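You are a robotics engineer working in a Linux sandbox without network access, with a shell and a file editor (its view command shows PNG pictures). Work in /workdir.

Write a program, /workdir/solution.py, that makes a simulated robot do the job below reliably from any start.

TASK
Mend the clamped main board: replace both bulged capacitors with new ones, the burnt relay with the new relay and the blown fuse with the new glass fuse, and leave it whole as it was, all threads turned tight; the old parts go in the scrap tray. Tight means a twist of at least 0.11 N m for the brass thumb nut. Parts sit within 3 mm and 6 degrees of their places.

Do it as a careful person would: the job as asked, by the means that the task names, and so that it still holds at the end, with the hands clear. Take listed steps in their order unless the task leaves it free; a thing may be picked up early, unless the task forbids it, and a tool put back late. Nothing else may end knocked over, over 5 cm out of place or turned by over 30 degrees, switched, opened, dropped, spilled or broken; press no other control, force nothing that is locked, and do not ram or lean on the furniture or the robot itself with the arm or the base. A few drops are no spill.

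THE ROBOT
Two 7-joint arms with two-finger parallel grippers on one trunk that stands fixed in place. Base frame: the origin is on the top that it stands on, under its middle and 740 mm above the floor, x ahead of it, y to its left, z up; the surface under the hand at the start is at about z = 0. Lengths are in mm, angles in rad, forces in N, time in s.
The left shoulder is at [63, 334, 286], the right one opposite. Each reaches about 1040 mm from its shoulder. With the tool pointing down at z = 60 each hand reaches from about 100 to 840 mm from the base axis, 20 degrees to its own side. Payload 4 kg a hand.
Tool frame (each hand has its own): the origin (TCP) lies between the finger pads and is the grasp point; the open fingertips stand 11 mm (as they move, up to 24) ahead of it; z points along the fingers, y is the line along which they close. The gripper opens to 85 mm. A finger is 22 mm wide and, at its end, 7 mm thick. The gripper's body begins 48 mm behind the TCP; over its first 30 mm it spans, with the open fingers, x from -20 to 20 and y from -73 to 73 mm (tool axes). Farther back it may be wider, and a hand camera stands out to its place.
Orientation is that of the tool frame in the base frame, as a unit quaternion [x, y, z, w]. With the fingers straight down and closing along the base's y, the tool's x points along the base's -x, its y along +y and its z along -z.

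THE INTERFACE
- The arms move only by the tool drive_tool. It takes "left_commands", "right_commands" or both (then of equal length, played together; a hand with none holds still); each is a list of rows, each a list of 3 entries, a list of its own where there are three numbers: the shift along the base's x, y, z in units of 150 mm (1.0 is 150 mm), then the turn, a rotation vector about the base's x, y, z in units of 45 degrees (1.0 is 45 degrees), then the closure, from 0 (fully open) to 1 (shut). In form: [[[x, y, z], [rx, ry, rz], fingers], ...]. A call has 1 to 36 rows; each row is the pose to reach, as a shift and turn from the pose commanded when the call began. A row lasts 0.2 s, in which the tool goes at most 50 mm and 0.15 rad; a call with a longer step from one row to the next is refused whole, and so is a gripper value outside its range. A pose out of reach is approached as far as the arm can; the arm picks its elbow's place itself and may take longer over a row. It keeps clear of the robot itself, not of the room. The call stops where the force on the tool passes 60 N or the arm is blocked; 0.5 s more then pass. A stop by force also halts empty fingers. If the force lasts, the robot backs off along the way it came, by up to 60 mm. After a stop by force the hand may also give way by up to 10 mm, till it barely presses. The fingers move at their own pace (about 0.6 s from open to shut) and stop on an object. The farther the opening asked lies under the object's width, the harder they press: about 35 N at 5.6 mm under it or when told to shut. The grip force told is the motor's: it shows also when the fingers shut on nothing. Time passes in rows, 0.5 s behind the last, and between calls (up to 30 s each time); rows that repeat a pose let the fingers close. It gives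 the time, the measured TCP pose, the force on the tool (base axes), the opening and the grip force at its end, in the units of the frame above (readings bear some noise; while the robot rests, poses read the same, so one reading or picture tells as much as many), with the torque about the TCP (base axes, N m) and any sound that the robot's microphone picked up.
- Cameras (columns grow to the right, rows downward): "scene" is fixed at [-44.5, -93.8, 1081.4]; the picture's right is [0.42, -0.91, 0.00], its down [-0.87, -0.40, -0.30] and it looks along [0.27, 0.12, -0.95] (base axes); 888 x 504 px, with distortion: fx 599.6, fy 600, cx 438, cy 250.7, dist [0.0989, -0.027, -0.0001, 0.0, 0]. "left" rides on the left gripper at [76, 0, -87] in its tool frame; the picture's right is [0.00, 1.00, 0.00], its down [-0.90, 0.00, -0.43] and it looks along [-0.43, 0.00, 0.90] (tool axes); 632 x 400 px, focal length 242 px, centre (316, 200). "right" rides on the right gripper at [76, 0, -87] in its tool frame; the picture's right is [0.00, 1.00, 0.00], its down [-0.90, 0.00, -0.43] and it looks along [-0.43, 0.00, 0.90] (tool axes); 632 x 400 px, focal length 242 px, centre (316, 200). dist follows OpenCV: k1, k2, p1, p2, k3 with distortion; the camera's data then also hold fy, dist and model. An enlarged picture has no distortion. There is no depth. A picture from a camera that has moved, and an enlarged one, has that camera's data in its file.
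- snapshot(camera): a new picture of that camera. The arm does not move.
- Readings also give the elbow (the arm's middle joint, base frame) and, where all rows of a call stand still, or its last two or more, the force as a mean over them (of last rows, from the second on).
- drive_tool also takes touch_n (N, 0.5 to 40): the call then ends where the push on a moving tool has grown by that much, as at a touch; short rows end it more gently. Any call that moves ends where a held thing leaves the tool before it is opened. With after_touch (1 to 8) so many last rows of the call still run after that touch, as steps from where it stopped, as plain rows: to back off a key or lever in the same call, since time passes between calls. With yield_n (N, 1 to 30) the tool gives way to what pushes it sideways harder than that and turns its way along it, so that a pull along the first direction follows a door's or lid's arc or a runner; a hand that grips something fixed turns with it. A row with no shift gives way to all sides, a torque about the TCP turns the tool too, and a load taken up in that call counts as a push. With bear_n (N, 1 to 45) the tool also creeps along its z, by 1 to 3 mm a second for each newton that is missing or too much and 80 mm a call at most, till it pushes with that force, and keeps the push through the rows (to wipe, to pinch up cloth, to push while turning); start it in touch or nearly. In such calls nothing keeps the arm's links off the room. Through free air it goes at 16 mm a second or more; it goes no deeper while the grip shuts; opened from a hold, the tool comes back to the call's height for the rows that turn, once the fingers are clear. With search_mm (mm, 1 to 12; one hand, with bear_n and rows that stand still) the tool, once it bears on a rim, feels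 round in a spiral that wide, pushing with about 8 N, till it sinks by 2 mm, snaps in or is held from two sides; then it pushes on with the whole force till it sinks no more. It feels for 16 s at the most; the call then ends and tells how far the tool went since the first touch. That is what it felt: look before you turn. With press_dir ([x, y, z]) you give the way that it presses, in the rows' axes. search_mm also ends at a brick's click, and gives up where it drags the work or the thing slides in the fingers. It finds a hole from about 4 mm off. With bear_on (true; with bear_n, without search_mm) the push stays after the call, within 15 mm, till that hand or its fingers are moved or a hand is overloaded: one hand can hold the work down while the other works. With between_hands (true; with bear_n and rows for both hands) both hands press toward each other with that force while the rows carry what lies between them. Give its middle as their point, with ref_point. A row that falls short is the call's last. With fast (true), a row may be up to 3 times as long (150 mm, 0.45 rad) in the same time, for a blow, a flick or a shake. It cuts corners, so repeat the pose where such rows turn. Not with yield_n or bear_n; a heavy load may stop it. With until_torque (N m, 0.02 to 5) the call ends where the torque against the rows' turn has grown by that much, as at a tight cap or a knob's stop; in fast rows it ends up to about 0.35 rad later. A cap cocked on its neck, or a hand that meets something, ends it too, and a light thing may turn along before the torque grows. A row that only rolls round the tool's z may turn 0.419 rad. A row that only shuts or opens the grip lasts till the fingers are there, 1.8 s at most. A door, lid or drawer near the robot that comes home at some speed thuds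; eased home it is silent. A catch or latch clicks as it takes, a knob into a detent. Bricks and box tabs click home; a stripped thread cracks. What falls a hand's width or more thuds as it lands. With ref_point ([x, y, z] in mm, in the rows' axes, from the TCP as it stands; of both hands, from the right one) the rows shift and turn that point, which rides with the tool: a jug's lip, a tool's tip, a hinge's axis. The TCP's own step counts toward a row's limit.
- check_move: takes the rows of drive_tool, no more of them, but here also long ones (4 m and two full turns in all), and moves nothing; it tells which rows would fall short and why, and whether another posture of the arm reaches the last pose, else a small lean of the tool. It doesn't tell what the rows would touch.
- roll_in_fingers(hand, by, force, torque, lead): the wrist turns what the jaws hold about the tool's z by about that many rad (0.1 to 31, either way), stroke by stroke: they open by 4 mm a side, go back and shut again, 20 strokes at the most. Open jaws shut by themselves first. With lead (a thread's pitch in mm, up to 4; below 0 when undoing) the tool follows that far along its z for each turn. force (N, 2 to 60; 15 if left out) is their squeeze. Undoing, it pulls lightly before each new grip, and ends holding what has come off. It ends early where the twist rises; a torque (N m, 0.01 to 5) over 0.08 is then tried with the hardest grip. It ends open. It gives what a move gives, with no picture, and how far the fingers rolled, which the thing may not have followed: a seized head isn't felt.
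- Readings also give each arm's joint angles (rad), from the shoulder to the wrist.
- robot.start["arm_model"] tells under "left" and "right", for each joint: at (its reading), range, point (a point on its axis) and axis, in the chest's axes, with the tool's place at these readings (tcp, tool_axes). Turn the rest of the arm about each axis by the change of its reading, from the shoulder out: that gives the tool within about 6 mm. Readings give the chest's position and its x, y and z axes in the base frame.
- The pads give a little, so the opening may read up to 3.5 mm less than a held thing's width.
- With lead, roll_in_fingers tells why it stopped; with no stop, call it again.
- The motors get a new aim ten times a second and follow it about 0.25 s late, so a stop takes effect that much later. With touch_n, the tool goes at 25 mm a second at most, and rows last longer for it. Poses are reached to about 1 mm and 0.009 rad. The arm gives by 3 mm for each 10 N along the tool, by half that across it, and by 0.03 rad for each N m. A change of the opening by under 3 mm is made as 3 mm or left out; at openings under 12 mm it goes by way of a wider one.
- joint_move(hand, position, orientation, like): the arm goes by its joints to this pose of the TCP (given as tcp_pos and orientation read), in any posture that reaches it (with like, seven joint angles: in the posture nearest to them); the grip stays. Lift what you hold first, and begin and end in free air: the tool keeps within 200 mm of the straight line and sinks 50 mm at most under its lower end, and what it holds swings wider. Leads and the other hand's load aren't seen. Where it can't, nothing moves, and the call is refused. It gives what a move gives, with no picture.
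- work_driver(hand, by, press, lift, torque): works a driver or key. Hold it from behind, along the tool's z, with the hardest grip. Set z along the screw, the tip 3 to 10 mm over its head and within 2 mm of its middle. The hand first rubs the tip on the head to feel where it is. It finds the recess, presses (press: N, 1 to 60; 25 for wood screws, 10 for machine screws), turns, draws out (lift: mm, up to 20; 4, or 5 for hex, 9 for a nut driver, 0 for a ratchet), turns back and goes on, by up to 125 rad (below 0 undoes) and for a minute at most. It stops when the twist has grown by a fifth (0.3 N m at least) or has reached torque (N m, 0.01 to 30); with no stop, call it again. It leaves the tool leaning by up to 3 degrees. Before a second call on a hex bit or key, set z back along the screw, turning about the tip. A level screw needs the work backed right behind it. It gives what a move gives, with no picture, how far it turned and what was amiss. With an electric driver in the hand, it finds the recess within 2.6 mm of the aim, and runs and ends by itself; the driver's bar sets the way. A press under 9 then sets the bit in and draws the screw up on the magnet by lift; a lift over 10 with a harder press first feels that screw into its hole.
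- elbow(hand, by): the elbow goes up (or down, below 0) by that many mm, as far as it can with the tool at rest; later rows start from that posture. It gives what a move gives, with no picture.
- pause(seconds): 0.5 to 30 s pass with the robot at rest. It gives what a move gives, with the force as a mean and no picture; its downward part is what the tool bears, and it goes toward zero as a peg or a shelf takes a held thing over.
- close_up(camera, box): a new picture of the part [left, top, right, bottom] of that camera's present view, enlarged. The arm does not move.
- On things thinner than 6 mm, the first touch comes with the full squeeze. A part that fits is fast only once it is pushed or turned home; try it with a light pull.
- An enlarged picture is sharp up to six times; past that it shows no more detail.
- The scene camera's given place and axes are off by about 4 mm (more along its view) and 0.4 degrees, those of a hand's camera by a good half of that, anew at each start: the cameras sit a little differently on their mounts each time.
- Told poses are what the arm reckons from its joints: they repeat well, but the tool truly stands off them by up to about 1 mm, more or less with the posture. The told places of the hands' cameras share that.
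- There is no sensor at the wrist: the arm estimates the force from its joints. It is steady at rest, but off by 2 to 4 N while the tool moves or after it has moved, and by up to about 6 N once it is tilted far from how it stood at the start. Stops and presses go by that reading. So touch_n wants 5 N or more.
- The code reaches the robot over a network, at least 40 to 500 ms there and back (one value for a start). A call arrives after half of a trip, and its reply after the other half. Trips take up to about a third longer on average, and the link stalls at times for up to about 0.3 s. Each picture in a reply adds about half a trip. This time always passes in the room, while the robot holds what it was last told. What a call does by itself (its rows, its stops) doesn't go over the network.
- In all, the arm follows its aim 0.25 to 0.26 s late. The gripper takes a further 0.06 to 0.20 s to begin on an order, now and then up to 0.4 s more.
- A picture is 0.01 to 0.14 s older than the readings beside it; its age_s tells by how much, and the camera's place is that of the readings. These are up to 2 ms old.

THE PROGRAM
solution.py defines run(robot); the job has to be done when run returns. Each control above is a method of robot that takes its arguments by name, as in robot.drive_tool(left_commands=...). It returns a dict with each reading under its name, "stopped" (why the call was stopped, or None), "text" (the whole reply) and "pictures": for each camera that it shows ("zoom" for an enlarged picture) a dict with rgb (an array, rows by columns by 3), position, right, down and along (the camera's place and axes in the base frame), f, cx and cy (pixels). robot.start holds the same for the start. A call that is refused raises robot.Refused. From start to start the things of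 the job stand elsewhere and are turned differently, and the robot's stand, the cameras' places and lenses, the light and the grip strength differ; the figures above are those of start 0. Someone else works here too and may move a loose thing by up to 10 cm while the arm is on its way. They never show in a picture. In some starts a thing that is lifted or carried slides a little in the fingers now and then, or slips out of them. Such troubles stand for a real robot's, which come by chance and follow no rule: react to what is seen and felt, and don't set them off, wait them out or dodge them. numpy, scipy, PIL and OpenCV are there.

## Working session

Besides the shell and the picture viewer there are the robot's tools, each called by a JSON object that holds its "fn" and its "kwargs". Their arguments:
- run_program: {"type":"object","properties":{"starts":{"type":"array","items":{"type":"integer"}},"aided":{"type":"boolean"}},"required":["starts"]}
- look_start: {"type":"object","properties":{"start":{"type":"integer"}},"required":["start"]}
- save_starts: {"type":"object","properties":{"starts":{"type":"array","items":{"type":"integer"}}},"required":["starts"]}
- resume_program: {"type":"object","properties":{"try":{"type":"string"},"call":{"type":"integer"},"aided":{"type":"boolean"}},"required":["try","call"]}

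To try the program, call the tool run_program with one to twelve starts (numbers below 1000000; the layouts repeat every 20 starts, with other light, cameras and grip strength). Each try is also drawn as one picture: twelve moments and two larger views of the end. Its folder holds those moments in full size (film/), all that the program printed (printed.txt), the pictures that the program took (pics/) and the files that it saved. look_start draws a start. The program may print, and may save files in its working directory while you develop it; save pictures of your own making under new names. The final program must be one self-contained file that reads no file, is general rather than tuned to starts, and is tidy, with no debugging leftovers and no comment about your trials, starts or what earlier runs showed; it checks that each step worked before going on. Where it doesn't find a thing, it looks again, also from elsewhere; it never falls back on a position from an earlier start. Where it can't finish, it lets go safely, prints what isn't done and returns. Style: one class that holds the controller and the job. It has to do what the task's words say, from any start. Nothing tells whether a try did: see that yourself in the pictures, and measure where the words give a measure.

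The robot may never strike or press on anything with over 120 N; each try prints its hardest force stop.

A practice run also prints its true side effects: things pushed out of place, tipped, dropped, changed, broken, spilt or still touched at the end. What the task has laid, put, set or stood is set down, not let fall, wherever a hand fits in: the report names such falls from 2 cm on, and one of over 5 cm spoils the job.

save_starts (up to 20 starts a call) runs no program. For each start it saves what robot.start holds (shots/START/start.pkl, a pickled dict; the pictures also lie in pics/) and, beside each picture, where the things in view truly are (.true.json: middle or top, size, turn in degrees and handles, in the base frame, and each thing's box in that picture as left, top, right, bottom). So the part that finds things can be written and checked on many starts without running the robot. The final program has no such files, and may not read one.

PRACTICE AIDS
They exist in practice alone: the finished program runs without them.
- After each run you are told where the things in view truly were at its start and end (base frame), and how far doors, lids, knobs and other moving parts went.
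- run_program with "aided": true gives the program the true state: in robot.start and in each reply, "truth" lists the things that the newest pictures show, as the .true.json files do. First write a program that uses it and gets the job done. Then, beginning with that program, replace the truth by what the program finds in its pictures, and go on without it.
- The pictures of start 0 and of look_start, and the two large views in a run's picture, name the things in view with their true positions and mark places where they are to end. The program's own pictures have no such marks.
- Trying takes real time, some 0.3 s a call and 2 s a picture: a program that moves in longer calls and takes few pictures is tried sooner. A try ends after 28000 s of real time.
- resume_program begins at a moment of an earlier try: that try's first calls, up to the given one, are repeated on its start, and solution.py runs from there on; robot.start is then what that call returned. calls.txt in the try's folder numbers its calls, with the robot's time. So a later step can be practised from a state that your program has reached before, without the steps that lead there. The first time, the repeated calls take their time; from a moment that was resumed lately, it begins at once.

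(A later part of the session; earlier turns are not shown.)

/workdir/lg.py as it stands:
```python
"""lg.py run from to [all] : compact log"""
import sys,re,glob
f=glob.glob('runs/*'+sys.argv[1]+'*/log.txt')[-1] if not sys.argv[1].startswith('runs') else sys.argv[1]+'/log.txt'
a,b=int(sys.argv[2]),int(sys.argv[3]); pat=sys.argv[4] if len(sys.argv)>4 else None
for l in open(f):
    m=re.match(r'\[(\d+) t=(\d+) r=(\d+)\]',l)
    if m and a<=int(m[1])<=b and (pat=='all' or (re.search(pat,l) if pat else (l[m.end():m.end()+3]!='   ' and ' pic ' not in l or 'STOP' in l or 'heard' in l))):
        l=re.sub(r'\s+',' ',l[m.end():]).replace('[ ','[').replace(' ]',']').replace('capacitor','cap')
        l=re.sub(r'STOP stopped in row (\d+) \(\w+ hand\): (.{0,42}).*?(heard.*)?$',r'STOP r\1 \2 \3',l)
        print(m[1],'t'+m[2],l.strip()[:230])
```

{"fn": "run_program", "kwargs": {"starts": [300,301,302,303,304,305,306,307,308,309,310,311]}}

```text
start 300: the program ran to its end; ended at 1323 s after 731 calls; force stops 0; side effects: none; picture: runs/016_start300/film.png
truly, at the start (base frame, mm): shield cover middle [240.0, 30.0, 60.0], turned -90.0 degrees; filter capacitor middle [309.0, -311.0, 11.0], turned 36.0 degrees; filter capacitor middle [134.0, -269.0, 11.0], turned 42.0 degrees; relay middle [196.0, -131.0, 7.0], turned 106.0 degrees; glass fuse middle [194.0, -230.0, 31.0], turned -90.0 degrees; brass thumb nut middle [240.0, 119.0, 90.0], turned -90.0 degrees; brass thumb nut middle [240.0, -59.0, 90.0], turned -90.0 degrees; blown fuse middle [191.0, 30.0, 46.0], turned -90.0 degrees; scrap top [370.0, 280.0, 4.0], turned -90.0 degrees; main board leaflet middle [516.0, -33.0, 133.0], turned -98.0 degrees; scrap tray middle [370.0, 280.0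, 14.0], turned -90.0 degrees; six-pole ring middle [285.0, 470.0, 21.0], turned -90.0 degrees; lock ring middle [430.0, 465.0, 6.0], turned -90.0 degrees; four-pole ring middle [205.0, 470.0, 21.0], turned -90.0 degrees
truly, at the end (base frame, mm): shield cover middle [382.0, -448.0, 24.0], turned 180.0 degrees; filter capacitor middle [240.0, 12.0, 52.0], turned -90.0 degrees; filter capacitor middle [240.0, 48.0, 52.0], turned -90.0 degrees; filter capacitor middle [240.0, 84.0, 52.0], turned -90.0 degrees; relay middle [196.0, -131.0, 7.0], turned 106.0 degrees; glass fuse middle [194.0, -230.0, 31.0], turned -90.0 degrees; brass thumb nut middle [230.0, 241.0, 7.0], turned -3.0 degrees; bulged capacitor middle [374.0, 278.0, 15.0], turned -91.0 degrees; bulged capacitor middle [331.0, 277.0, 19.0], turned 46.0 degrees; burnt relay middle [348.0, 306.0, 20.0], turned -90.0 degrees; blown fuse middle [191.0, 30.0, 46.0], turned -90.0 degrees; scrap top [370.0, 280.0, 4.0], turned -90.0 degrees; main board leaflet middle [516.0, -33.0, 133.0], turned -98.0 degrees; button board middle [361.0, 580.0, 28.0], turned -90.0 degrees; six-pole ring middle [285.0, 470.0, 21.0], turned -90.0 degrees; magnet sleeve middle [430.0, 540.0, 15.0], turned -90.0 degrees
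Trouble: the first new capacitor slipped out of the right hand.
Trouble: the hands find no place to pass the first new capacitor.
Trouble: the hands find no place to pass the first new capacitor.
Trouble: the hands find no place to pass the first new capacitor.
Trouble: the hands find no place to pass the first new capacitor.
Trouble: the hands find no place to pass the second new capacitor.
Trouble: no hand can get at the new relay.
Trouble: no hand can get at the new relay.
Trouble: no hand can get at the new relay.
Trouble: no hand can get at the new relay.
Trouble: no hand can get at the new relay.
Trouble: no hand can get at the new relay.
Traceback (most recent call last):
  File "solution.py", line 2050, in mend
    self.attempt(self.clip_in if old == "blown fuse" else self.plug_in, new, old)
    ~~~~~~~~~~~~^^^^^^^^^^^^^^^^^^^^^^^^^^^^^^^^^^^^^^^^^^^^^^^^^^^^^^^^^^^^^^^^^
  File "solution.py", line 2112, in attempt
    r=super().attempt(wrap,*a); s.results.append(r); return r
  File "solution.py", line 2040, in attempt
    raise RuntimeError(trouble)
RuntimeError: no hand can get at the new relay
calls 731 t 1323.3 real 2189

start 301: the program ran to its end; ended at 1816 s after 783 calls; force stops 0; side effects: none; picture: runs/016_start301/film.png
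truly, at the start (base frame, mm): shield cover middle [290.0, 130.0, 60.0], turned -90.0 degrees; filter capacitor middle [469.0, -77.0, 11.0], turned 155.0 degrees; filter capacitor middle [158.0, -30.0, 11.0], turned 28.0 degrees; relay middle [377.0, -66.0, 7.0], turned -126.0 degrees; glass fuse middle [244.0, -130.0, 31.0], turned -90.0 degrees; brass thumb nut middle [290.0, 219.0, 90.0], turned -90.0 degrees; brass thumb nut middle [290.0, 41.0, 90.0], turned -90.0 degrees; blown fuse middle [241.0, 130.0, 46.0], turned -90.0 degrees; scrap top [420.0, 380.0, 4.0], turned -90.0 degrees; button board middle [411.0, 680.0, 28.0], turned -90.0 degrees; magnet sleeve middle [480.0, 640.0, 15.0], turned -90.0 degrees; lock ring middle [480.0, 565.0, 6.0], turned -90.0 degrees; television leaflet middle [628.0, 730.0, 133.0], turned -90.0 degrees; main board leaflet middle [620.0, 28.0, 133.0], turned -88.0 degrees; six-pole ring middle [335.0, 570.0, 21.0], turned -90.0 degrees; purity ring middle [335.0, 640.0, 21.0], turned -90.0 degrees
truly, at the end (base frame, mm): shield cover middle [290.0, 131.0, 59.0], turned -90.0 degrees; filter capacitor middle [290.0, 112.0, 52.0], turned -90.0 degrees; relay middle [290.0, 76.0, 45.0], turned -90.0 degrees; glass fuse middle [241.0, 130.0, 46.0], turned 90.0 degrees; brass thumb nut middle [290.0, 219.0, 90.0], turned 26.0 degrees; brass thumb nut middle [290.0, 41.0, 90.0], turned 125.0 degrees; bulged capacitor middle [446.0, 412.0, 15.0], turned -90.0 degrees; bulged capacitor middle [403.0, 379.0, 15.0], turned -133.0 degrees; burnt relay middle [468.0, 351.0, 11.0], turned 35.0 degrees; blown fuse middle [374.0, 404.0, 7.0], turned -49.0 degrees; scrap top [420.0, 380.0, 4.0], turned -90.0 degrees; six-pole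 ring middle [335.0, 570.0, 21.0], turned -90.0 degrees; scrap tray middle [420.0, 380.0, 14.0], turned -90.0 degrees; four-pole ring middle [255.0, 570.0, 21.0], turned -90.0 degrees; purity ring middle [335.0, 640.0, 21.0], turned -90.0 degrees; lock ring middle [480.0, 565.0, 6.0], turned -90.0 degrees
Trouble: the first new capacitor does not go into its socket.
Trouble: the first new capacitor does not go into its socket.
calls 774 t 1815.8 real 2726

start 302: the program ran to its end; ended at 572 s after 240 calls; force stops 0; side effects: mb cap2 is still touched; picture: runs/016_start302/film.png
truly, at the start (base frame, mm): shield cover middle [190.0, 80.0, 60.0], turned -90.0 degrees; filter capacitor middle [318.0, -220.0, 11.0], turned -88.0 degrees; filter capacitor middle [88.0, -160.0, 11.0], turned 125.0 degrees; relay middle [100.0, -61.0, 7.0], turned -79.0 degrees; glass fuse middle [144.0, -180.0, 31.0], turned -90.0 degrees; brass thumb nut middle [190.0, 169.0, 90.0], turned -90.0 degrees; brass thumb nut middle [190.0, -9.0, 90.0], turned -90.0 degrees; blown fuse middle [141.0, 80.0, 46.0], turned -90.0 degrees; scrap top [320.0, 330.0, 4.0], turned -90.0 degrees; main board leaflet middle [497.0, 15.0, 133.0], turned -82.0 degrees; lock ring middle [380.0, 515.0, 6.0], turned -90.0 degrees; television leaflet middle [528.0, 680.0, 133.0], turned -90.0 degrees; magnet sleeve middle [380.0, 590.0, 15.0], turned -90.0 degrees; scrap tray middle [320.0, 330.0, 14.0], turned -90.0 degrees; button board middle [311.0, 630.0, 28.0], turned -90.0 degrees; six-pole ring middle [235.0, 520.0, 21.0], turned -90.0 degrees
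truly, at the end (base frame, mm): shield cover middle [455.0, -427.0, 24.0], turned -179.0 degrees; filter capacitor middle [318.0, -220.0, 11.0], turned -88.0 degrees; filter capacitor middle [190.0, 98.0, 52.0], turned -90.0 degrees; filter capacitor middle [328.0, -309.0, 128.0], turned 151.0 degrees; relay middle [100.0, -61.0, 7.0], turned -79.0 degrees; glass fuse middle [144.0, -180.0, 31.0], turned -90.0 degrees; brass thumb nut middle [331.0, 230.0, 7.0], turned -10.0 degrees; brass thumb nut middle [420.0, -310.0, 7.0], turned -50.0 degrees; bulged capacitor middle [297.0, 333.0, 15.0], turned -90.0 degrees; bulged capacitor middle [190.0, 62.0, 52.0], turned -90.0 degrees; burnt relay middle [190.0, 26.0, 45.0], turned -90.0 degrees; blown fuse middle [141.0, 80.0, 46.0], turned -90.0 degrees; scrap top [320.0, 330.0, 4.0], turned -90.0 degrees; main board leaflet middle [497.0, 15.0, 133.0], turned -82.0 degrees; lock ring middle [380.0, 515.0, 6.0], turned -90.0 degrees; magnet sleeve middle [380.0, 590.0, 15.0], turned -90.0 degrees
Trouble: the right hand has no free way.
Trouble: the right hand has no free way.
Trouble: the right hand has no free way.
Trouble: the right hand has no free way.
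Trouble: the right hand has no free way.
Trouble: the right hand has no free way.
Traceback (most recent call last):
  File "solution.py", line 2050, in mend
    self.attempt(self.clip_in if old == "blown fuse" else self.plug_in, new, old)
    ~~~~~~~~~~~~^^^^^^^^^^^^^^^^^^^^^^^^^^^^^^^^^^^^^^^^^^^^^^^^^^^^^^^^^^^^^^^^^
  File "solution.py", line 2112, in attempt
    r=super().attempt(wrap,*a); s.results.append(r); return r
  File "solution.py", line 2040, in attempt
    raise RuntimeError(trouble)
RuntimeError: the right hand has no free way
calls 240 t 571.9 real 891

start 303: the program ran to its end; ended at 696 s after 310 calls; force stops 0; side effects: mb cap0 is still touched; picture: runs/016_start303/film.png
truly, at the start (base frame, mm): shield cover middle [240.0, 80.0, 60.0], turned -90.0 degrees; filter capacitor middle [126.0, -8.0, 11.0], turned -33.0 degrees; filter capacitor middle [108.0, -70.0, 11.0], turned -129.0 degrees; relay middle [292.0, -261.0, 7.0], turned -105.0 degrees; glass fuse middle [194.0, -180.0, 31.0], turned -90.0 degrees; brass thumb nut middle [240.0, 169.0, 90.0], turned -90.0 degrees; brass thumb nut middle [240.0, -9.0, 90.0], turned -90.0 degrees; blown fuse middle [191.0, 80.0, 46.0], turned -90.0 degrees; scrap top [370.0, 330.0, 4.0], turned -90.0 degrees; lock ring middle [430.0, 515.0, 6.0], turned -90.0 degrees; scrap tray middle [370.0, 330.0, 14.0], turned -90.0 degrees; magnet sleeve middle [430.0, 590.0, 15.0], turned -90.0 degrees; six-pole ring middle [285.0, 520.0, 21.0], turned -90.0 degrees; button board middle [361.0, 630.0, 28.0], turned -90.0 degrees; main board leaflet middle [537.0, -10.0, 133.0], turned -91.0 degrees; television leaflet middle [579.0, 680.0, 133.0], turned -90.0 degrees
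truly, at the end (base frame, mm): shield cover middle [379.0, -399.0, 24.0], turned -180.0 degrees; filter capacitor middle [379.0, -102.0, 199.0], turned -63.0 degrees; filter capacitor middle [240.0, 98.0, 52.0], turned -90.0 degrees; filter capacitor middle [240.0, 134.0, 52.0], turned -90.0 degrees; relay middle [292.0, -261.0, 7.0], turned -105.0 degrees; glass fuse middle [194.0, -180.0, 31.0], turned -90.0 degrees; brass thumb nut middle [230.0, 291.0, 7.0], turned -48.0 degrees; brass thumb nut middle [410.0, -280.0, 7.0], turned -3.0 degrees; bulged capacitor middle [373.0, 329.0, 15.0], turned -89.0 degrees; bulged capacitor middle [327.0, 353.0, 15.0], turned 40.0 degrees; burnt relay middle [240.0, 26.0, 45.0], turned -90.0 degrees; blown fuse middle [191.0, 80.0, 46.0], turned -90.0 degrees; scrap top [370.0, 330.0, 4.0], turned -90.0 degrees; main board leaflet middle [537.0, -10.0, 133.0], turned -91.0 degrees
Trouble: the left hand has no free way.
Trouble: the left hand has no free way.
Trouble: the left hand has no free way.
Trouble: the left hand has no free way.
Trouble: the left hand has no free way.
Trouble: the left hand has no free way.
Traceback (most recent call last):
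  File "solution.py", line 2050, in mend
    self.attempt(self.clip_in if old == "blown fuse" else self.plug_in, new, old)
    ~~~~~~~~~~~~^^^^^^^^^^^^^^^^^^^^^^^^^^^^^^^^^^^^^^^^^^^^^^^^^^^^^^^^^^^^^^^^^
  File "solution.py", line 2112, in attempt
    r=super().attempt(wrap,*a); s.results.append(r); return r
  File "solution.py", line 2040, in attempt
    raise RuntimeError(trouble)
RuntimeError: the left hand has no free way
calls 309 t 695.6 real 1065

start 304: the program ran to its end; ended at 1340 s after 906 calls; force stops 0; side effects: mb cap0 is still touched; picture: runs/016_start304/film.png
truly, at the start (base frame, mm): shield cover middle [240.0, 30.0, 60.0], turned -90.0 degrees; filter capacitor middle [153.0, -261.0, 11.0], turned -93.0 degrees; filter capacitor middle [206.0, -302.0, 11.0], turned -117.0 degrees; relay middle [446.0, -269.0, 7.0], turned -130.0 degrees; glass fuse middle [194.0, -230.0, 31.0], turned -90.0 degrees; brass thumb nut middle [240.0, 119.0, 90.0], turned -90.0 degrees; brass thumb nut middle [240.0, -59.0, 90.0], turned -90.0 degrees; blown fuse middle [191.0, 30.0, 46.0], turned -90.0 degrees; scrap top [370.0, 280.0, 4.0], turned -90.0 degrees; main board leaflet middle [526.0, -18.0, 133.0], turned -95.0 degrees; scrap tray middle [370.0, 280.0, 14.0], turned -90.0 degrees; six-pole ring middle [285.0, 470.0, 21.0], turned -90.0 degrees; lock ring middle [430.0, 465.0, 6.0], turned -90.0 degrees; four-pole ring middle [205.0, 470.0, 21.0], turned -90.0 degrees
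truly, at the end (base frame, mm): shield cover middle [470.0, -450.0, 24.0], turned -135.0 degrees; filter capacitor middle [239.0, 85.0, 162.0], turned -90.0 degrees; filter capacitor middle [240.0, 48.0, 52.0], turned -90.0 degrees; filter capacitor middle [206.0, -302.0, 11.0], turned -117.0 degrees; glass fuse middle [194.0, -230.0, 31.0], turned -90.0 degrees; brass thumb nut middle [200.0, 240.0, 7.0], turned -50.0 degrees; brass thumb nut middle [380.0, -389.0, 7.0], turned -48.0 degrees; bulged capacitor middle [394.0, 283.0, 15.0], turned -90.0 degrees; bulged capacitor middle [240.0, 12.0, 52.0], turned -90.0 degrees; burnt relay middle [240.0, -24.0, 45.0], turned -90.0 degrees; blown fuse middle [191.0, 30.0, 46.0], turned -90.0 degrees; scrap top [370.0, 280.0, 4.0], turned -90.0 degrees; scrap tray middle [370.0, 280.0, 14.0], turned -90.0 degrees; main board leaflet middle [526.0, -18.0, 133.0], turned -95.0 degrees; button board middle [361.0, 580.0, 28.0], turned -90.0 degrees; six-pole ring middle [285.0, 470.0, 21.0], turned -90.0 degrees
Trouble: the first new capacitor does not go into its socket.
Trouble: the first new capacitor does not go into its socket.
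Trouble: the first new capacitor does not go into its socket.
Trouble: the first new capacitor does not go into its socket.
Trouble: the first new capacitor does not go into its socket.
Trouble: the first new capacitor does not go into its socket.
Traceback (most recent call last):
  File "solution.py", line 2050, in mend
    self.attempt(self.clip_in if old == "blown fuse" else self.plug_in, new, old)
    ~~~~~~~~~~~~^^^^^^^^^^^^^^^^^^^^^^^^^^^^^^^^^^^^^^^^^^^^^^^^^^^^^^^^^^^^^^^^^
  File "solution.py", line 2112, in attempt
    r=super().attempt(wrap,*a); s.results.append(r); return r
  File "solution.py", line 2040, in attempt
    raise RuntimeError(trouble)
RuntimeError: the first new capacitor does not go into its socket
calls 901 t 1339.8 real 2280

start 305: the program ran to its end; ended at 566 s after 246 calls; force stops 0; side effects: none; picture: runs/016_start305/film.png
truly, at the start (base frame, mm): shield cover middle [290.0, 30.0, 60.0], turned -90.0 degrees; filter capacitor middle [363.0, -184.0, 11.0], turned -17.0 degrees; filter capacitor middle [470.0, -280.0, 11.0], turned -177.0 degrees; relay middle [157.0, 39.0, 7.0], turned 165.0 degrees; glass fuse middle [244.0, -230.0, 31.0], turned -90.0 degrees; brass thumb nut middle [290.0, 119.0, 90.0], turned -90.0 degrees; brass thumb nut middle [290.0, -59.0, 90.0], turned -90.0 degrees; blown fuse middle [241.0, 30.0, 46.0], turned -90.0 degrees; scrap top [420.0, 280.0, 4.0], turned -90.0 degrees; main board leaflet middle [571.0, -23.0, 133.0], turned -89.0 degrees; scrap tray middle [420.0, 280.0, 14.0], turned -90.0 degrees; lock ring middle [480.0, 465.0, 6.0], turned -90.0 degrees; six-pole ring middle [335.0, 470.0, 21.0], turned -90.0 degrees; magnet sleeve middle [480.0,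 540.0, 15.0], turned -90.0 degrees; button board middle [411.0, 580.0, 28.0], turned -90.0 degrees; purity ring middle [335.0, 540.0, 21.0], turned -90.0 degrees
truly, at the end (base frame, mm): shield cover middle [341.0, -420.0, 24.0], turned -135.0 degrees; filter capacitor middle [363.0, -184.0, 11.0], turned -17.0 degrees; filter capacitor middle [290.0, 48.0, 52.0], turned -90.0 degrees; filter capacitor middle [470.0, -280.0, 11.0], turned -177.0 degrees; relay middle [157.0, 39.0, 7.0], turned 165.0 degrees; glass fuse middle [244.0, -230.0, 31.0], turned -90.0 degrees; brass thumb nut middle [251.0, 240.0, 7.0], turned -93.0 degrees; brass thumb nut middle [161.0, -1.0, 7.0], turned -136.0 degrees; bulged capacitor middle [417.0, 255.0, 15.0], turned -177.0 degrees; bulged capacitor middle [290.0, 12.0, 52.0], turned -90.0 degrees; burnt relay middle [290.0, -24.0, 45.0], turned -90.0 degrees; blown fuse middle [241.0, 30.0, 46.0], turned -90.0 degrees; scrap top [420.0, 280.0, 4.0], turned -90.0 degrees; main board leaflet middle [571.0, -23.0, 133.0], turned -89.0 degrees; six-pole ring middle [335.0, 470.0, 21.0], turned -90.0 degrees; purity ring middle [335.0, 540.0, 21.0], turned -90.0 degrees
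Trouble: no hand can get at the first new capacitor.
Trouble: no hand can get at the first new capacitor.
Trouble: no hand can get at the first new capacitor.
Trouble: no hand can get at the first new capacitor.
Trouble: no hand can get at the first new capacitor.
Trouble: no hand can get at the first new capacitor.
Traceback (most recent call last):
  File "solution.py", line 2050, in mend
    self.attempt(self.clip_in if old == "blown fuse" else self.plug_in, new, old)
    ~~~~~~~~~~~~^^^^^^^^^^^^^^^^^^^^^^^^^^^^^^^^^^^^^^^^^^^^^^^^^^^^^^^^^^^^^^^^^
  File "solution.py", line 2112, in attempt
    r=super().attempt(wrap,*a); s.results.append(r); return r
  File "solution.py", line 2040, in attempt
    raise RuntimeError(trouble)
RuntimeError: no hand can get at the first new capacitor
calls 246 t 566.0 real 895

start 306: the program ran to its end; ended at 1097 s after 580 calls; force stops 0; side effects: none; picture: runs/016_start306/film.png
truly, at the start (base frame, mm): shield cover middle [290.0, 80.0, 60.0], turned -90.0 degrees; filter capacitor middle [486.0, -91.0, 11.0], turned -89.0 degrees; filter capacitor middle [292.0, -101.0, 11.0], turned 111.0 degrees; relay middle [345.0, -103.0, 7.0], turned -6.0 degrees; glass fuse middle [244.0, -180.0, 31.0], turned -90.0 degrees; brass thumb nut middle [290.0, 169.0, 90.0], turned -90.0 degrees; brass thumb nut middle [290.0, -9.0, 90.0], turned -90.0 degrees; blown fuse middle [241.0, 80.0, 46.0], turned -90.0 degrees; scrap top [420.0, 330.0, 4.0], turned -90.0 degrees; scrap tray middle [420.0, 330.0, 14.0], turned -90.0 degrees; main board leaflet middle [621.0, 4.0, 133.0], turned -90.0 degrees; lock ring middle [480.0, 515.0, 6.0], turned -90.0 degrees; six-pole ring middle [335.0, 520.0, 21.0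], turned -90.0 degrees; four-pole ring middle [255.0, 520.0, 21.0], turned -90.0 degrees; magnet sleeve middle [480.0, 590.0, 15.0], turned -90.0 degrees; purity ring middle [335.0, 590.0, 21.0], turned -90.0 degrees
truly, at the end (base frame, mm): shield cover middle [370.0, -311.0, 24.0], turned -180.0 degrees; filter capacitor middle [290.0, 62.0, 52.0], turned -90.0 degrees; filter capacitor middle [290.0, 98.0, 52.0], turned -90.0 degrees; filter capacitor middle [290.0, 134.0, 52.0], turned -90.0 degrees; relay middle [324.0, -99.0, 7.0], turned -12.0 degrees; glass fuse middle [244.0, -180.0, 31.0], turned -90.0 degrees; brass thumb nut middle [249.0, 289.0, 7.0], turned -5.0 degrees; brass thumb nut middle [160.0, -10.0, 7.0], turned 179.0 degrees; bulged capacitor middle [419.0, 329.0, 15.0], turned 90.0 degrees; bulged capacitor middle [382.0, 307.0, 15.0], turned -135.0 degrees; burnt relay middle [374.0, 358.0, 20.0], turned 0.0 degrees; blown fuse middle [241.0, 80.0, 46.0], turned -90.0 degrees; scrap top [420.0, 330.0, 4.0], turned -90.0 degrees; main board leaflet middle [621.0, 4.0, 133.0], turned -90.0 degrees; six-pole ring middle [335.0, 520.0, 21.0], turned -90.0 degrees; purity ring middle [335.0, 590.0, 21.0], turned -90.0 degrees
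Trouble: the first new capacitor does not go into its socket.
Trouble: the right hand closed to 31.9 mm on the new relay.
Trouble: the right hand closed to 31.9 mm on the new relay.
Trouble: the right hand closed to 31.9 mm on the new relay.
Trouble: the right hand closed to 31.9 mm on the new relay.
Trouble: the right hand closed to 31.9 mm on the new relay.
Trouble: the right hand closed to 31.9 mm on the new relay.
Traceback (most recent call last):
  File "solution.py", line 2050, in mend
    self.attempt(self.clip_in if old == "blown fuse" else self.plug_in, new, old)
    ~~~~~~~~~~~~^^^^^^^^^^^^^^^^^^^^^^^^^^^^^^^^^^^^^^^^^^^^^^^^^^^^^^^^^^^^^^^^^
  File "solution.py", line 2112, in attempt
    r=super().attempt(wrap,*a); s.results.append(r); return r
  File "solution.py", line 2040, in attempt
    raise RuntimeError(trouble)
RuntimeError: the right hand closed to 31.9 mm on the new relay
calls 578 t 1096.7 real 1797

start 307: the program ran to its end; ended at 1895 s after 768 calls; force stops 0; side effects: none; picture: runs/016_start307/film.png
truly, at the start (base frame, mm): shield cover middle [290.0, 180.0, 60.0], turned -90.0 degrees; filter capacitor middle [164.0, -2.0, 11.0], turned 85.0 degrees; filter capacitor middle [196.0, -154.0, 11.0], turned -27.0 degrees; relay middle [202.0, 115.0, 7.0], turned 118.0 degrees; glass fuse middle [244.0, -80.0, 31.0], turned -90.0 degrees; brass thumb nut middle [290.0, 269.0, 90.0], turned -90.0 degrees; brass thumb nut middle [290.0, 91.0, 90.0], turned -90.0 degrees; blown fuse middle [241.0, 180.0, 46.0], turned -90.0 degrees; scrap top [420.0, 430.0, 4.0], turned -90.0 degrees; scrap tray middle [420.0, 430.0, 14.0], turned -90.0 degrees; main board leaflet middle [584.0, 40.0, 133.0], turned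 -84.0 degrees; six-pole ring middle [335.0, 620.0, 21.0], turned -90.0 degrees; lock ring middle [480.0, 615.0, 6.0], turned -90.0 degrees; four-pole ring middle [255.0, 620.0, 21.0], turned -90.0 degrees; purity ring middle [335.0, 690.0, 21.0], turned -90.0 degrees; magnet sleeve middle [480.0, 690.0, 15.0], turned -90.0 degrees
truly, at the end (base frame, mm): shield cover middle [290.0, 180.0, 59.0], turned -90.0 degrees; filter capacitor middle [290.0, 162.0, 52.0], turned -90.0 degrees; filter capacitor middle [290.0, 198.0, 52.0], turned -90.0 degrees; relay middle [290.0, 126.0, 45.0], turned -90.0 degrees; glass fuse middle [241.0, 180.0, 46.0], turned 90.0 degrees; brass thumb nut middle [290.0, 269.0, 90.0], turned -90.0 degrees; brass thumb nut middle [290.0, 91.0, 90.0], turned 38.0 degrees; bulged capacitor middle [381.0, 411.0, 15.0], turned 0.0 degrees; bulged capacitor middle [424.0, 459.0, 15.0], turned -90.0 degrees; burnt relay middle [444.0, 410.0, 11.0], turned -161.0 degrees; blown fuse middle [379.0, 460.0, 7.0], turned 0.0 degrees; scrap top [420.0, 430.0, 4.0], turned -90.0 degrees; scrap tray middle [420.0, 430.0, 14.0], turned -90.0 degrees; six-pole ring middle [335.0, 620.0, 21.0], turned -90.0 degrees; four-pole ring middle [255.0, 620.0, 21.0], turned -90.0 degrees; lock ring middle [480.0, 615.0, 6.0], turned -90.0 degrees
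Trouble: the right nut slipped out of the right hand.
Trouble: the tray is nowhere to be seen.
Trouble: the left arm was held up: stopped (left hand): the arm was blocked; the commanded pose is now the measured one.
Trouble: the first new capacitor is no longer where it was.
Trouble: the new relay does not go into its socket.
calls 765 t 1894.4 real 2852

start 308: the program ran to its end; ended at 1576 s after 767 calls; force stops 0; side effects: mb cap0 is still touched; picture: runs/016_start308/film.png
truly, at the start (base frame, mm): shield cover middle [240.0, 30.0, 60.0], turned -90.0 degrees; filter capacitor middle [323.0, -180.0, 11.0], turned -144.0 degrees; filter capacitor middle [155.0, -75.0, 11.0], turned 76.0 degrees; relay middle [416.0, -70.0, 7.0], turned -116.0 degrees; glass fuse middle [194.0, -230.0, 31.0], turned -90.0 degrees; brass thumb nut middle [240.0, 119.0, 90.0], turned -90.0 degrees; brass thumb nut middle [240.0, -59.0, 90.0], turned -90.0 degrees; blown fuse middle [191.0, 30.0, 46.0], turned -90.0 degrees; scrap top [370.0, 280.0, 4.0], turned -90.0 degrees; scrap tray middle [370.0, 280.0, 14.0], turned -90.0 degrees; main board leaflet middle [571.0, 22.0, 133.0], turned -91.0 degrees; lock ring middle [430.0, 465.0, 6.0], turned -90.0 degrees; six-pole ring middle [285.0, 470.0, 21.0], turned -90.0 degrees; magnet sleeve middle [430.0, 540.0, 15.0], turned -90.0 degrees; button board middle [361.0, 580.0, 28.0], turned -90.0 degrees; purity ring middle [285.0, 540.0, 21.0], turned -90.0 degrees
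truly, at the end (base frame, mm): shield cover middle [441.0, -421.0, 24.0], turned -135.0 degrees; filter capacitor middle [227.0, -330.0, 121.0], turned -89.0 degrees; filter capacitor middle [240.0, 48.0, 52.0], turned -90.0 degrees; filter capacitor middle [155.0, -75.0, 11.0], turned 76.0 degrees; relay middle [416.0, -70.0, 7.0], turned -116.0 degrees; glass fuse middle [194.0, -230.0, 31.0], turned -90.0 degrees; brass thumb nut middle [229.0, 240.0, 7.0], turned -6.0 degrees; brass thumb nut middle [350.0, -330.0, 7.0], turned -4.0 degrees; bulged capacitor middle [386.0, 271.0, 15.0], turned 44.0 degrees; bulged capacitor middle [240.0, 12.0, 52.0], turned -90.0 degrees; burnt relay middle [240.0, -24.0, 45.0], turned -90.0 degrees; blown fuse middle [191.0, 30.0, 46.0], turned -90.0 degrees; scrap top [370.0, 280.0, 4.0], turned -90.0 degrees; button board middle [361.0, 580.0, 28.0], turned -90.0 degrees; six-pole ring middle [285.0, 470.0, 21.0], turned -90.0 degrees; purity ring middle [285.0, 540.0, 21.0], turned -90.0 degrees
Trouble: no hand gets the first new capacitor by its top.
Trouble: no hand gets the first new capacitor by its top.
Trouble: no hand gets the first new capacitor by its top.
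Trouble: no hand gets the first new capacitor by its top.
Trouble: no hand gets the first new capacitor by its top.
Trouble: no hand gets the first new capacitor by its top.
Traceback (most recent call last):
  File "solution.py", line 2050, in mend
    self.attempt(self.clip_in if old == "blown fuse" else self.plug_in, new, old)
    ~~~~~~~~~~~~^^^^^^^^^^^^^^^^^^^^^^^^^^^^^^^^^^^^^^^^^^^^^^^^^^^^^^^^^^^^^^^^^
  File "solution.py", line 2112, in attempt
    r=super().attempt(wrap,*a); s.results.append(r); return r
  File "solution.py", line 2040, in attempt
    raise RuntimeError(trouble)
RuntimeError: no hand gets the first new capacitor by its top
calls 767 t 1576.1 real 2451

start 309: the program ran to its end; ended at 786 s after 447 calls; force stops 0; side effects: mb cap0 is still touched; picture: runs/016_start309/film.png
truly, at the start (base frame, mm): shield cover middle [190.0, 30.0, 60.0], turned -90.0 degrees; filter capacitor middle [124.0, -136.0, 11.0], turned -28.0 degrees; filter capacitor middle [386.0, -262.0, 11.0], turned 127.0 degrees; relay middle [83.0, 21.0, 7.0], turned -80.0 degrees; glass fuse middle [144.0, -230.0, 31.0], turned -90.0 degrees; brass thumb nut middle [190.0, -59.0, 90.0], turned -90.0 degrees; blown fuse middle [141.0, 30.0, 46.0], turned -90.0 degrees; scrap top [320.0, 280.0, 4.0], turned -90.0 degrees; main board leaflet middle [519.0, -30.0, 133.0], turned -90.0 degrees; lock ring middle [380.0, 465.0, 6.0], turned -90.0 degrees; television leaflet middle [528.0, 630.0, 133.0], turned -90.0 degrees; magnet sleeve middle [380.0, 540.0, 15.0], turned -90.0 degrees; scrap tray middle [320.0, 280.0, 14.0], turned -90.0 degrees; button board middle [311.0, 580.0, 28.0], turned -90.0 degrees; yoke clamp middle [380.0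, 611.0, 5.0], turned -90.0 degrees; six-pole ring middle [235.0, 470.0, 21.0], turned -90.0 degrees
truly, at the end (base frame, mm): shield cover middle [331.0, -480.0, 24.0], turned -180.0 degrees; filter capacitor middle [328.0, -146.0, 199.0], turned 99.0 degrees; filter capacitor middle [190.0, 48.0, 52.0], turned -90.0 degrees; filter capacitor middle [190.0, 84.0, 52.0], turned -90.0 degrees; relay middle [83.0, 21.0, 7.0], turned -80.0 degrees; glass fuse middle [144.0, -230.0, 31.0], turned -90.0 degrees; brass thumb nut middle [208.0, 211.0, 7.0], turned -8.0 degrees; brass thumb nut middle [330.0, -359.0, 7.0], turned 2.0 degrees; bulged capacitor middle [322.0, 277.0, 15.0], turned 1.0 degrees; bulged capacitor middle [284.0, 283.0, 15.0], turned -90.0 degrees; burnt relay middle [190.0, -24.0, 45.0], turned -90.0 degrees; blown fuse middle [141.0, 30.0, 46.0], turned -90.0 degrees; scrap top [320.0, 280.0, 4.0], turned -90.0 degrees; main board leaflet middle [519.0, -30.0, 133.0], turned -90.0 degrees; television leaflet middle [528.0, 630.0, 133.0], turned -90.0 degrees; button board middle [311.0, 580.0, 28.0], turned -90.0 degrees
Trouble: the first new capacitor does not go into its socket.
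Trouble: the right hand has no free way.
Trouble: the right hand has no free way.
Trouble: the right hand has no free way.
Trouble: the right hand has no free way.
Trouble: the right hand has no free way.
Trouble: the right hand has no free way.
Traceback (most recent call last):
  File "solution.py", line 2050, in mend
    self.attempt(self.clip_in if old == "blown fuse" else self.plug_in, new, old)
    ~~~~~~~~~~~~^^^^^^^^^^^^^^^^^^^^^^^^^^^^^^^^^^^^^^^^^^^^^^^^^^^^^^^^^^^^^^^^^
  File "solution.py", line 2112, in attempt
    r=super().attempt(wrap,*a); s.results.append(r); return r
  File "solution.py", line 2040, in attempt
    raise RuntimeError(trouble)
RuntimeError: the right hand has no free way
calls 447 t 785.9 real 1327

start 310: the program ran to its end; ended at 1429 s after 904 calls; force stops 0; side effects: mb cap2 is still touched; picture: runs/016_start310/film.png
truly, at the start (base frame, mm): shield cover middle [240.0, 30.0, 60.0], turned -90.0 degrees; filter capacitor middle [312.0, -290.0, 11.0], turned -105.0 degrees; filter capacitor middle [123.0, -100.0, 11.0], turned 81.0 degrees; relay middle [409.0, -68.0, 7.0], turned 176.0 degrees; brass thumb nut middle [240.0, 119.0, 90.0], turned -90.0 degrees; brass thumb nut middle [240.0, -59.0, 90.0], turned -90.0 degrees; blown fuse middle [191.0, 30.0, 46.0], turned -90.0 degrees; scrap top [370.0, 280.0, 4.0], turned -90.0 degrees; main board leaflet middle [558.0, -33.0, 133.0], turned -93.0 degrees; scrap tray middle [370.0, 280.0, 14.0], turned -90.0 degrees; lock ring middle [430.0, 465.0, 6.0], turned -90.0 degrees; six-pole ring middle [285.0, 470.0, 21.0], turned -90.0 degrees; four-pole ring middle [205.0, 470.0, 21.0], turned -90.0 degrees; magnet sleeve middle [430.0,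 540.0, 15.0], turned -90.0 degrees; purity ring middle [285.0, 540.0, 21.0], turned -90.0 degrees; button board middle [361.0, 580.0, 28.0], turned -90.0 degrees
truly, at the end (base frame, mm): shield cover middle [382.0, -450.0, 24.0], turned -180.0 degrees; filter capacitor middle [240.0, 84.0, 52.0], turned -90.0 degrees; filter capacitor middle [240.0, 48.0, 52.0], turned -90.0 degrees; filter capacitor middle [238.0, 14.0, 107.0], turned -133.0 degrees; relay middle [409.0, -68.0, 7.0], turned 176.0 degrees; glass fuse middle [194.0, -230.0, 31.0], turned -90.0 degrees; brass thumb nut middle [231.0, 239.0, 7.0], turned -9.0 degrees; brass thumb nut middle [441.0, -330.0, 7.0], turned -10.0 degrees; bulged capacitor middle [372.0, 262.0, 15.0], turned -1.0 degrees; bulged capacitor middle [410.0, 303.0, 15.0], turned 178.0 degrees; burnt relay middle [240.0, -24.0, 45.0], turned -90.0 degrees; blown fuse middle [191.0, 30.0, 46.0], turned -90.0 degrees; scrap top [370.0, 280.0, 4.0], turned -90.0 degrees; main board leaflet middle [558.0, -33.0, 133.0], turned -93.0 degrees; scrap tray middle [370.0, 280.0, 14.0], turned -90.0 degrees
Trouble: the first new capacitor does not go into its socket.
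Trouble: the second new capacitor does not go into its socket.
Trouble: the second new capacitor does not go into its socket.
Trouble: the second new capacitor does not go into its socket.
Trouble: the left hand was held up: None.
Trouble: the left hand has no free way.
Trouble: the left hand has no free way.
Traceback (most recent call last):
  File "solution.py", line 2050, in mend
    self.attempt(self.clip_in if old == "blown fuse" else self.plug_in, new, old)
    ~~~~~~~~~~~~^^^^^^^^^^^^^^^^^^^^^^^^^^^^^^^^^^^^^^^^^^^^^^^^^^^^^^^^^^^^^^^^^
  File "solution.py", line 2112, in attempt
    r=super().attempt(wrap,*a); s.results.append(r); return r
  File "solution.py", line 2040, in attempt
    raise RuntimeError(trouble)
RuntimeError: the left hand has no free way
calls 904 t 1429.2 real 2400

start 311: the program ran to its end; ended at 699 s after 291 calls; force stops 0; side effects: mb cap2 is still touched; picture: runs/016_start311/film.png
truly, at the start (base frame, mm): shield cover middle [240.0, 80.0, 60.0], turned -90.0 degrees; filter capacitor middle [136.0, -248.0, 11.0], turned -88.0 degrees; filter capacitor middle [190.0, -233.0, 11.0], turned 123.0 degrees; relay middle [103.0, 14.0, 7.0], turned 128.0 degrees; glass fuse middle [194.0, -180.0, 31.0], turned -90.0 degrees; brass thumb nut middle [240.0, 169.0, 90.0], turned -90.0 degrees; brass thumb nut middle [240.0, -9.0, 90.0], turned -90.0 degrees; blown fuse middle [191.0, 80.0, 46.0], turned -90.0 degrees; scrap top [370.0, 330.0, 4.0], turned -90.0 degrees; main board leaflet middle [498.0, -1.0, 133.0], turned -88.0 degrees; lock ring middle [430.0, 515.0, 6.0], turned -90.0 degrees; magnet sleeve middle [430.0, 590.0, 15.0], turned -90.0 degrees; button board middle [361.0, 630.0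, 28.0], turned -90.0 degrees; television leaflet middle [579.0, 680.0, 133.0], turned -90.0 degrees; six-pole ring middle [285.0, 520.0, 21.0], turned -90.0 degrees; purity ring middle [285.0, 590.0, 21.0], turned -90.0 degrees
truly, at the end (base frame, mm): shield cover middle [385.0, -400.0, 24.0], turned -180.0 degrees; filter capacitor middle [136.0, -248.0, 11.0], turned -88.0 degrees; filter capacitor middle [240.0, 98.0, 52.0], turned -90.0 degrees; filter capacitor middle [143.0, -101.0, 162.0], turned 5.0 degrees; relay middle [103.0, 14.0, 7.0], turned 128.0 degrees; glass fuse middle [194.0, -180.0, 31.0], turned -90.0 degrees; brass thumb nut middle [230.0, 290.0, 7.0], turned -11.0 degrees; brass thumb nut middle [383.0, -280.0, 7.0], turned -6.0 degrees; bulged capacitor middle [353.0, 331.0, 15.0], turned -91.0 degrees; bulged capacitor middle [240.0, 62.0, 52.0], turned -90.0 degrees; burnt relay middle [240.0, 26.0, 45.0], turned -90.0 degrees; blown fuse middle [191.0, 80.0, 46.0], turned -90.0 degrees; scrap top [370.0, 330.0, 4.0], turned -90.0 degrees; six-pole ring middle [285.0, 520.0, 21.0], turned -90.0 degrees; lock ring middle [430.0, 515.0, 6.0], turned -90.0 degrees; button board middle [361.0, 630.0, 28.0], turned -90.0 degrees
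Trouble: the hands find no place to pass the first new capacitor.
Trouble: the right hand has no free way.
Trouble: the right hand has no free way.
Trouble: the right hand has no free way.
Trouble: the right hand has no free way.
Trouble: the right hand has no free way.
Traceback (most recent call last):
  File "solution.py", line 2050, in mend
    self.attempt(self.clip_in if old == "blown fuse" else self.plug_in, new, old)
    ~~~~~~~~~~~~^^^^^^^^^^^^^^^^^^^^^^^^^^^^^^^^^^^^^^^^^^^^^^^^^^^^^^^^^^^^^^^^^
  File "solution.py", line 2112, in attempt
    r=super().attempt(wrap,*a); s.results.append(r); return r
  File "solution.py", line 2040, in attempt
    raise RuntimeError(trouble)
RuntimeError: the right hand has no free way
calls 291 t 698.5 real 1075
```

```bash
cd /workdir && for s in 304 301 306 309 310 307 300 303; do echo == $s; python3 lg.py 016_start$s 0 999 'hold (first|second) new cap|hold new relay|sight|holes|snap|STEP plug' | awk '/STEP/{c=0} {c++; if(c<=9 || /snap/) print}' | cut -c1-150 | sed 's/first new cap/c1/;s/second new cap/c2/' | head -14; done
```

```text
== 304
213 t486 STEP plug_in c1 left cap
224 t502 hold c1 mid [-16.58 -0.06 20.67] d [-0.16 -0.06 0.45] [1.53 -1.45 -0.] 0.34
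234 t526 hold c1 mid [-16.84 -0.11 21.53] d [-0.27 -0.05 0.86] [1.43 0.1 0.18] 0.33
235 t526 pic v054_sight_in_hand_first_new_cap
235 t526 sight c1 [2.03 0.46 -0.82] [2.71 0.11 1.33] 0.42
237 t530 pic v055_sight_in_hand_first_new_cap
237 t530 sight c1 [-0.11 -0.63 1.05] [-1.49 -1.62 -1.46] 0.41
243 t538 hold c1 mid [0.98 -0.45 22.28] d [0.82 -0.45 -0.59] [-0.37 -0.01 -1.3] 0.38
255 t568 hold c1 mid [0.96 0.08 22.34] d [-0.02 0.52 0.07] [0.31 -0.02 -1.16] 0.35
== 301
211 t535 STEP plug_in c1 left cap
223 t556 hold c1 mid [-16.96 0.41 14.98] d [0.08 0.41 0.34] [-0.76 -0.2 0.37] 0.31
236 t605 hold c1 mid [-16.96 0.41 14.98] d [0. 0. 0.] [0. 0. 0.] 0.24
237 t605 pic v060_sight_in_hand_first_new_cap
237 t605 sight c1 [-1.71 1.36 0.96] [20.24 -8.12 -27.46] 0.46
239 t611 pic v061_sight_in_hand_first_new_cap
239 t611 sight c1 [-0.01 0.27 -1.34] [-18.41 7.07 27.06] 0.45
245 t620 hold c1 mid [0.45 -0.16 23.24] d [0.1 -0.16 -0.33] [-0.61 -0.09 -1.19] 0.38
250 t631 hold c1 mid [1.86 0.56 22.76] d [1.41 0.72 -0.48] [0.73 0.34 1.67] 0.36
468 t923 d l 7 press_home/plug_in [290.8 186.9 77.3] F [-3.2 0.5 12.5] Tz 0.16 op 22.1 heard: snap
495 t964 STEP plug_in c2 right cap
506 t982 hold c2 mid [-17.98 0.09 14.34] d [-0.85 0.09 0.37] [2.49 -0.92 -0.4] 0.32
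519 t1030 hold c2 mid [-17.07 -0.52 14.11] d [0.91 -0.61 -0.23] [-0.25 0.35 0.27] 0.3
520 t1030 pic v115_sight_in_hand_second_new_cap
== 306
215 t502 STEP plug_in c1 left cap
228 t526 hold c1 mid [1.39 -0.26 19.08] d [-0.32 -0.26 0.49] [2.39 0.71 0.13] 0.39
231 t534 hold c1 mid [0.74 0.09 20.07] d [-0.65 0.35 0.99] [0.11 -2.35 -0.12] 0.35
252 t573 hold c1 mid [-19.01 0.15 22.44] d [-1.41 0.15 2.16] [0.46 -1.17 0.77] 0.31
262 t607 hold c1 mid [-20.37 0.14 22.71] d [-1.35 -0. 0.28] [0.26 0.33 -0.3] 0.28
263 t607 pic v070_sight_in_hand_first_new_cap
263 t607 sight c1 [0.93 0.09 -0.51] [-0.21 -0.53 -0.] 0.44
265 t612 pic v071_sight_in_hand_first_new_cap
265 t612 sight c1 [0.31 -0.22 -0.46] [-1.27 0.24 1.17] 0.42
395 t789 d l 7 press_home/plug_in [289.9 136. 78.] F [-0.1 0.7 9.5] Tz -0.12 op 22.1 heard: snap
419 t819 STEP plug_in c2 right cap
430 t837 hold c2 mid [-19.63 1.27 16.24] d [-2.68 1.27 1.67] [-6.68 -0.53 -0.32] 0.3
437 t855 hold c2 mid [-19.63 1.27 16.24] d [0. 0. 0.] [0. 0. 0.] 0.26
438 t855 pic v103_sight_in_hand_second_new_cap
== 309
242 t498 STEP plug_in c1 left cap
254 t519 hold c1 mid [-16.94 -0.27 14.44] d [-0.24 -0.27 0.38] [0.8 -0.34 -0.35] 0.34
260 t539 hold c1 mid [-16.94 -0.27 14.44] d [0. 0. 0.] [0. 0. 0.] 0.2
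261 t539 pic v071_sight_in_hand_first_new_cap
261 t539 sight c1 [-1.71 0.92 0.29] [0.14 -1.6 -0.95] 0.44
263 t543 pic v072_sight_in_hand_first_new_cap
263 t543 sight c1 [0.35 -0.6 -0.35] [-0.24 0.5 0.5] 0.43
269 t551 hold c1 mid [-0.99 0.6 24.83] d [-1.04 0.6 1.63] [0.74 -2.07 1.07] 0.38
273 t564 hold c1 mid [0.76 0.72 24.01] d [1.76 0.12 -0.82] [0.23 0.85 0.45] 0.36
396 t708 d l 7 press_home/plug_in [189.5 86.2 78.2] F [-1. 1.7 12.2] Tz 0.05 op 21.1 heard: snap
420 t737 STEP plug_in c2 right cap
432 t753 hold c2 mid [-16.55 0. 14.26] d [0. 0. 0.] [0. 0. 0.] 0.23
436 t764 hold c2 mid [-15.75 -0.04 14.38] d [0.8 -0.04 0.12] [-1.45 -0.54 0.37] 0.31
437 t764 pic v106_sight_in_hand_second_new_cap
== 310
217 t503 STEP plug_in c1 left cap
231 t537 hold c1 mid [-17.29 -0.4 15.16] d [-0.08 -0.4 0.7] [3.29 0.08 0.04] 0.31
237 t558 hold c1 mid [-21.67 0.44 18.09] d [-4.38 0.83 2.93] [2.53 -1.48 0.75] 0.32
238 t558 pic v059_sight_in_hand_first_new_cap
238 t558 sight c1 [4.22 -2.42 0.78] [-2.49 -0.28 1.65] 0.42
240 t562 pic v060_sight_in_hand_first_new_cap
240 t562 sight c1 [0.08 -0.02 -0.76] [0.94 0.22 -0.34] 0.4
246 t570 hold c1 mid [0.99 -0.11 22.35] d [1.09 -0.11 -0.77] [0.16 1.09 0.8] 0.41
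251 t588 hold c1 mid [1.57 -0.07 21.87] d [0.58 0.04 -0.48] [0.44 -0.5 11.62] 0.42
411 t789 d l 7 press_home/plug_in [239.3 86. 76.2] F [0.9 2.3 8.7] Tz -0.17 op 21.2 heard: snap
436 t824 STEP plug_in c2 right cap
449 t847 hold c2 mid [-18.2 1.25 21.97] d [-0.09 1.25 0.13] [-2.62 -0.27 1.65] 0.32
455 t866 hold c2 mid [-17. 0.77 21.16] d [1.2 -0.48 -0.81] [0.3 0.02 -0.03] 0.28
456 t866 pic v102_sight_in_hand_second_new_cap
== 307
237 t595 STEP plug_in c1 left cap
248 t612 hold c1 mid [-17.07 -0.13 29.18] d [-1.1 -0.13 -0.11] [-0.3 0.67 2.02] 0.4
257 t658 hold c1 mid [-17.27 0.55 28.82] d [-0.2 0.68 -0.36] [-4.51 0.08 1.09] 0.34
291 t725 hold c1 mid [-15.81 0.23 29.53] d [0.16 0.23 0.78] [-0.89 -0.03 1.24] 0.34
299 t751 hold c1 mid [-16.51 0.41 29.84] d [-0.7 0.18 0.31] [1.8 -1.03 -1.12] 0.35
300 t751 pic v084_sight_in_hand_first_new_cap
300 t751 sight c1 [0.51 0.86 -0.04] [-0.93 -1.45 1.05] 0.41
302 t756 pic v085_sight_in_hand_first_new_cap
302 t756 sight c1 [-0.26 0.08 -0.23] [0.84 -0.33 -0.35] 0.37
353 t858 d l 6 press_home/plug_in [290.2 234.1 77.9] F [-0.9 3.3 15.7] Tz -0.1 op 21.8 heard: snap stops so far: 1
375 t898 STEP plug_in c2 right cap
386 t916 hold c2 mid [-16.94 -0.59 14.81] d [0.07 -0.59 -0.19] [-0.81 -0.93 -0.12] 0.34
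392 t937 hold c2 mid [-18.03 -0.5 16.13] d [-1.09 0.09 1.33] [6.33 -0.35 0.37] 0.27
393 t937 pic v102_sight_in_hand_second_new_cap
== 300
202 t466 STEP plug_in c1 left cap
236 t529 hold c1 mid [-0.45 0.49 23.62] d [-0.41 0.49 -0.31] [-0.79 0.08 0.81] 0.35
239 t541 hold c1 mid [0.04 0.41 23.35] d [0.49 -0.08 -0.27] [0.05 -0.01 -0.11] 0.33
266 t595 hold c1 mid [-15.19 0.22 27.08] d [1.18 0.22 -2.13] [-0.7 2.07 0.78] 0.35
270 t603 hold c1 mid [-15.28 -0.12 27.13] d [-0.09 -0.35 0.05] [-8.05 0.19 4.81] 0.42
291 t643 hold c1 mid [-16.69 0.12 28.46] d [-0.1 0.12 -0.56] [-0.19 0.65 -0.91] 0.39
295 t651 hold c1 mid [-16.39 0.31 29.11] d [0.3 0.19 0.65] [-1.15 -0.14 0.71] 0.4
316 t691 hold c1 mid [-16.09 -0.08 27.78] d [0.44 -0.08 -0.96] [0.52 1.02 -0.29] 0.4
320 t699 hold c1 mid [-15.22 -0.11 28.25] d [0.87 -0.03 0.48] [-3.36 3.5 2.17] 0.43
470 t929 d l 5 press_home/plug_in [240.2 85.8 79.2] F [1.8 2.1 13.4] Tz -0.1 op 21.8 heard: snap
494 t964 STEP plug_in c2 right cap
506 t983 hold c2 mid [-17.21 0.37 15.08] d [-0.6 0.37 0.56] [-1.6 -0.76 0.91] 0.3
510 t992 hold c2 mid [-19.32 -0.08 16.25] d [-2.11 -0.45 1.17] [-0.73 0.05 -0.14] 0.3
531 t1030 hold c2 mid [-17.64 0.11 16.28] d [-0.6 0.11 2.24] [1.55 -0.82 -0.06] 0.32
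== 303
212 t513 STEP plug_in c1 left cap
225 t539 hold c1 mid [-19.85 0.56 17.33] d [-2.56 0.56 2.72] [1.45 -2.44 0.59] 0.31
232 t558 hold c1 mid [-18.17 -0.9 17.07] d [1.68 -1.46 -0.26] [-1.9 1.66 -0.66] 0.3
233 t558 pic v058_sight_in_hand_first_new_cap
233 t558 sight c1 [2.52 0.62 -0.49] [1.95 -0.65 -1.68] 0.48
235 t562 pic v059_sight_in_hand_first_new_cap
235 t562 sight c1 [-0.36 0.05 0.04] [0.35 -0.36 -0.3] 0.44
241 t570 hold c1 mid [0.14 0.46 23.1] d [0.35 0.46 0.15] [0.09 0.26 -0.24] 0.32
245 t587 hold c1 mid [-0.91 -0.15 25.87] d [-1.05 -0.61 2.77] [-0.22 0.97 -14.88] 0.33
254 t601 d l 5 press_home/plug_in [240.1 136.3 78.3] F [-0.9 -2.4 11.] Tz -0.01 op 21.1 heard: snap
279 t640 STEP plug_in c2 right cap
292 t662 hold c2 mid [-18.51 -0.99 21.6] d [-0.31 -0.99 -0.35] [1.01 0.31 -1.06] 0.3
299 t678 hold c2 mid [-19.03 -0.23 22.55] d [-0.52 0.76 0.95] [-0.22 -0.11 0.22] 0.29
300 t678 pic v071_sight_in_hand_second_new_cap
```

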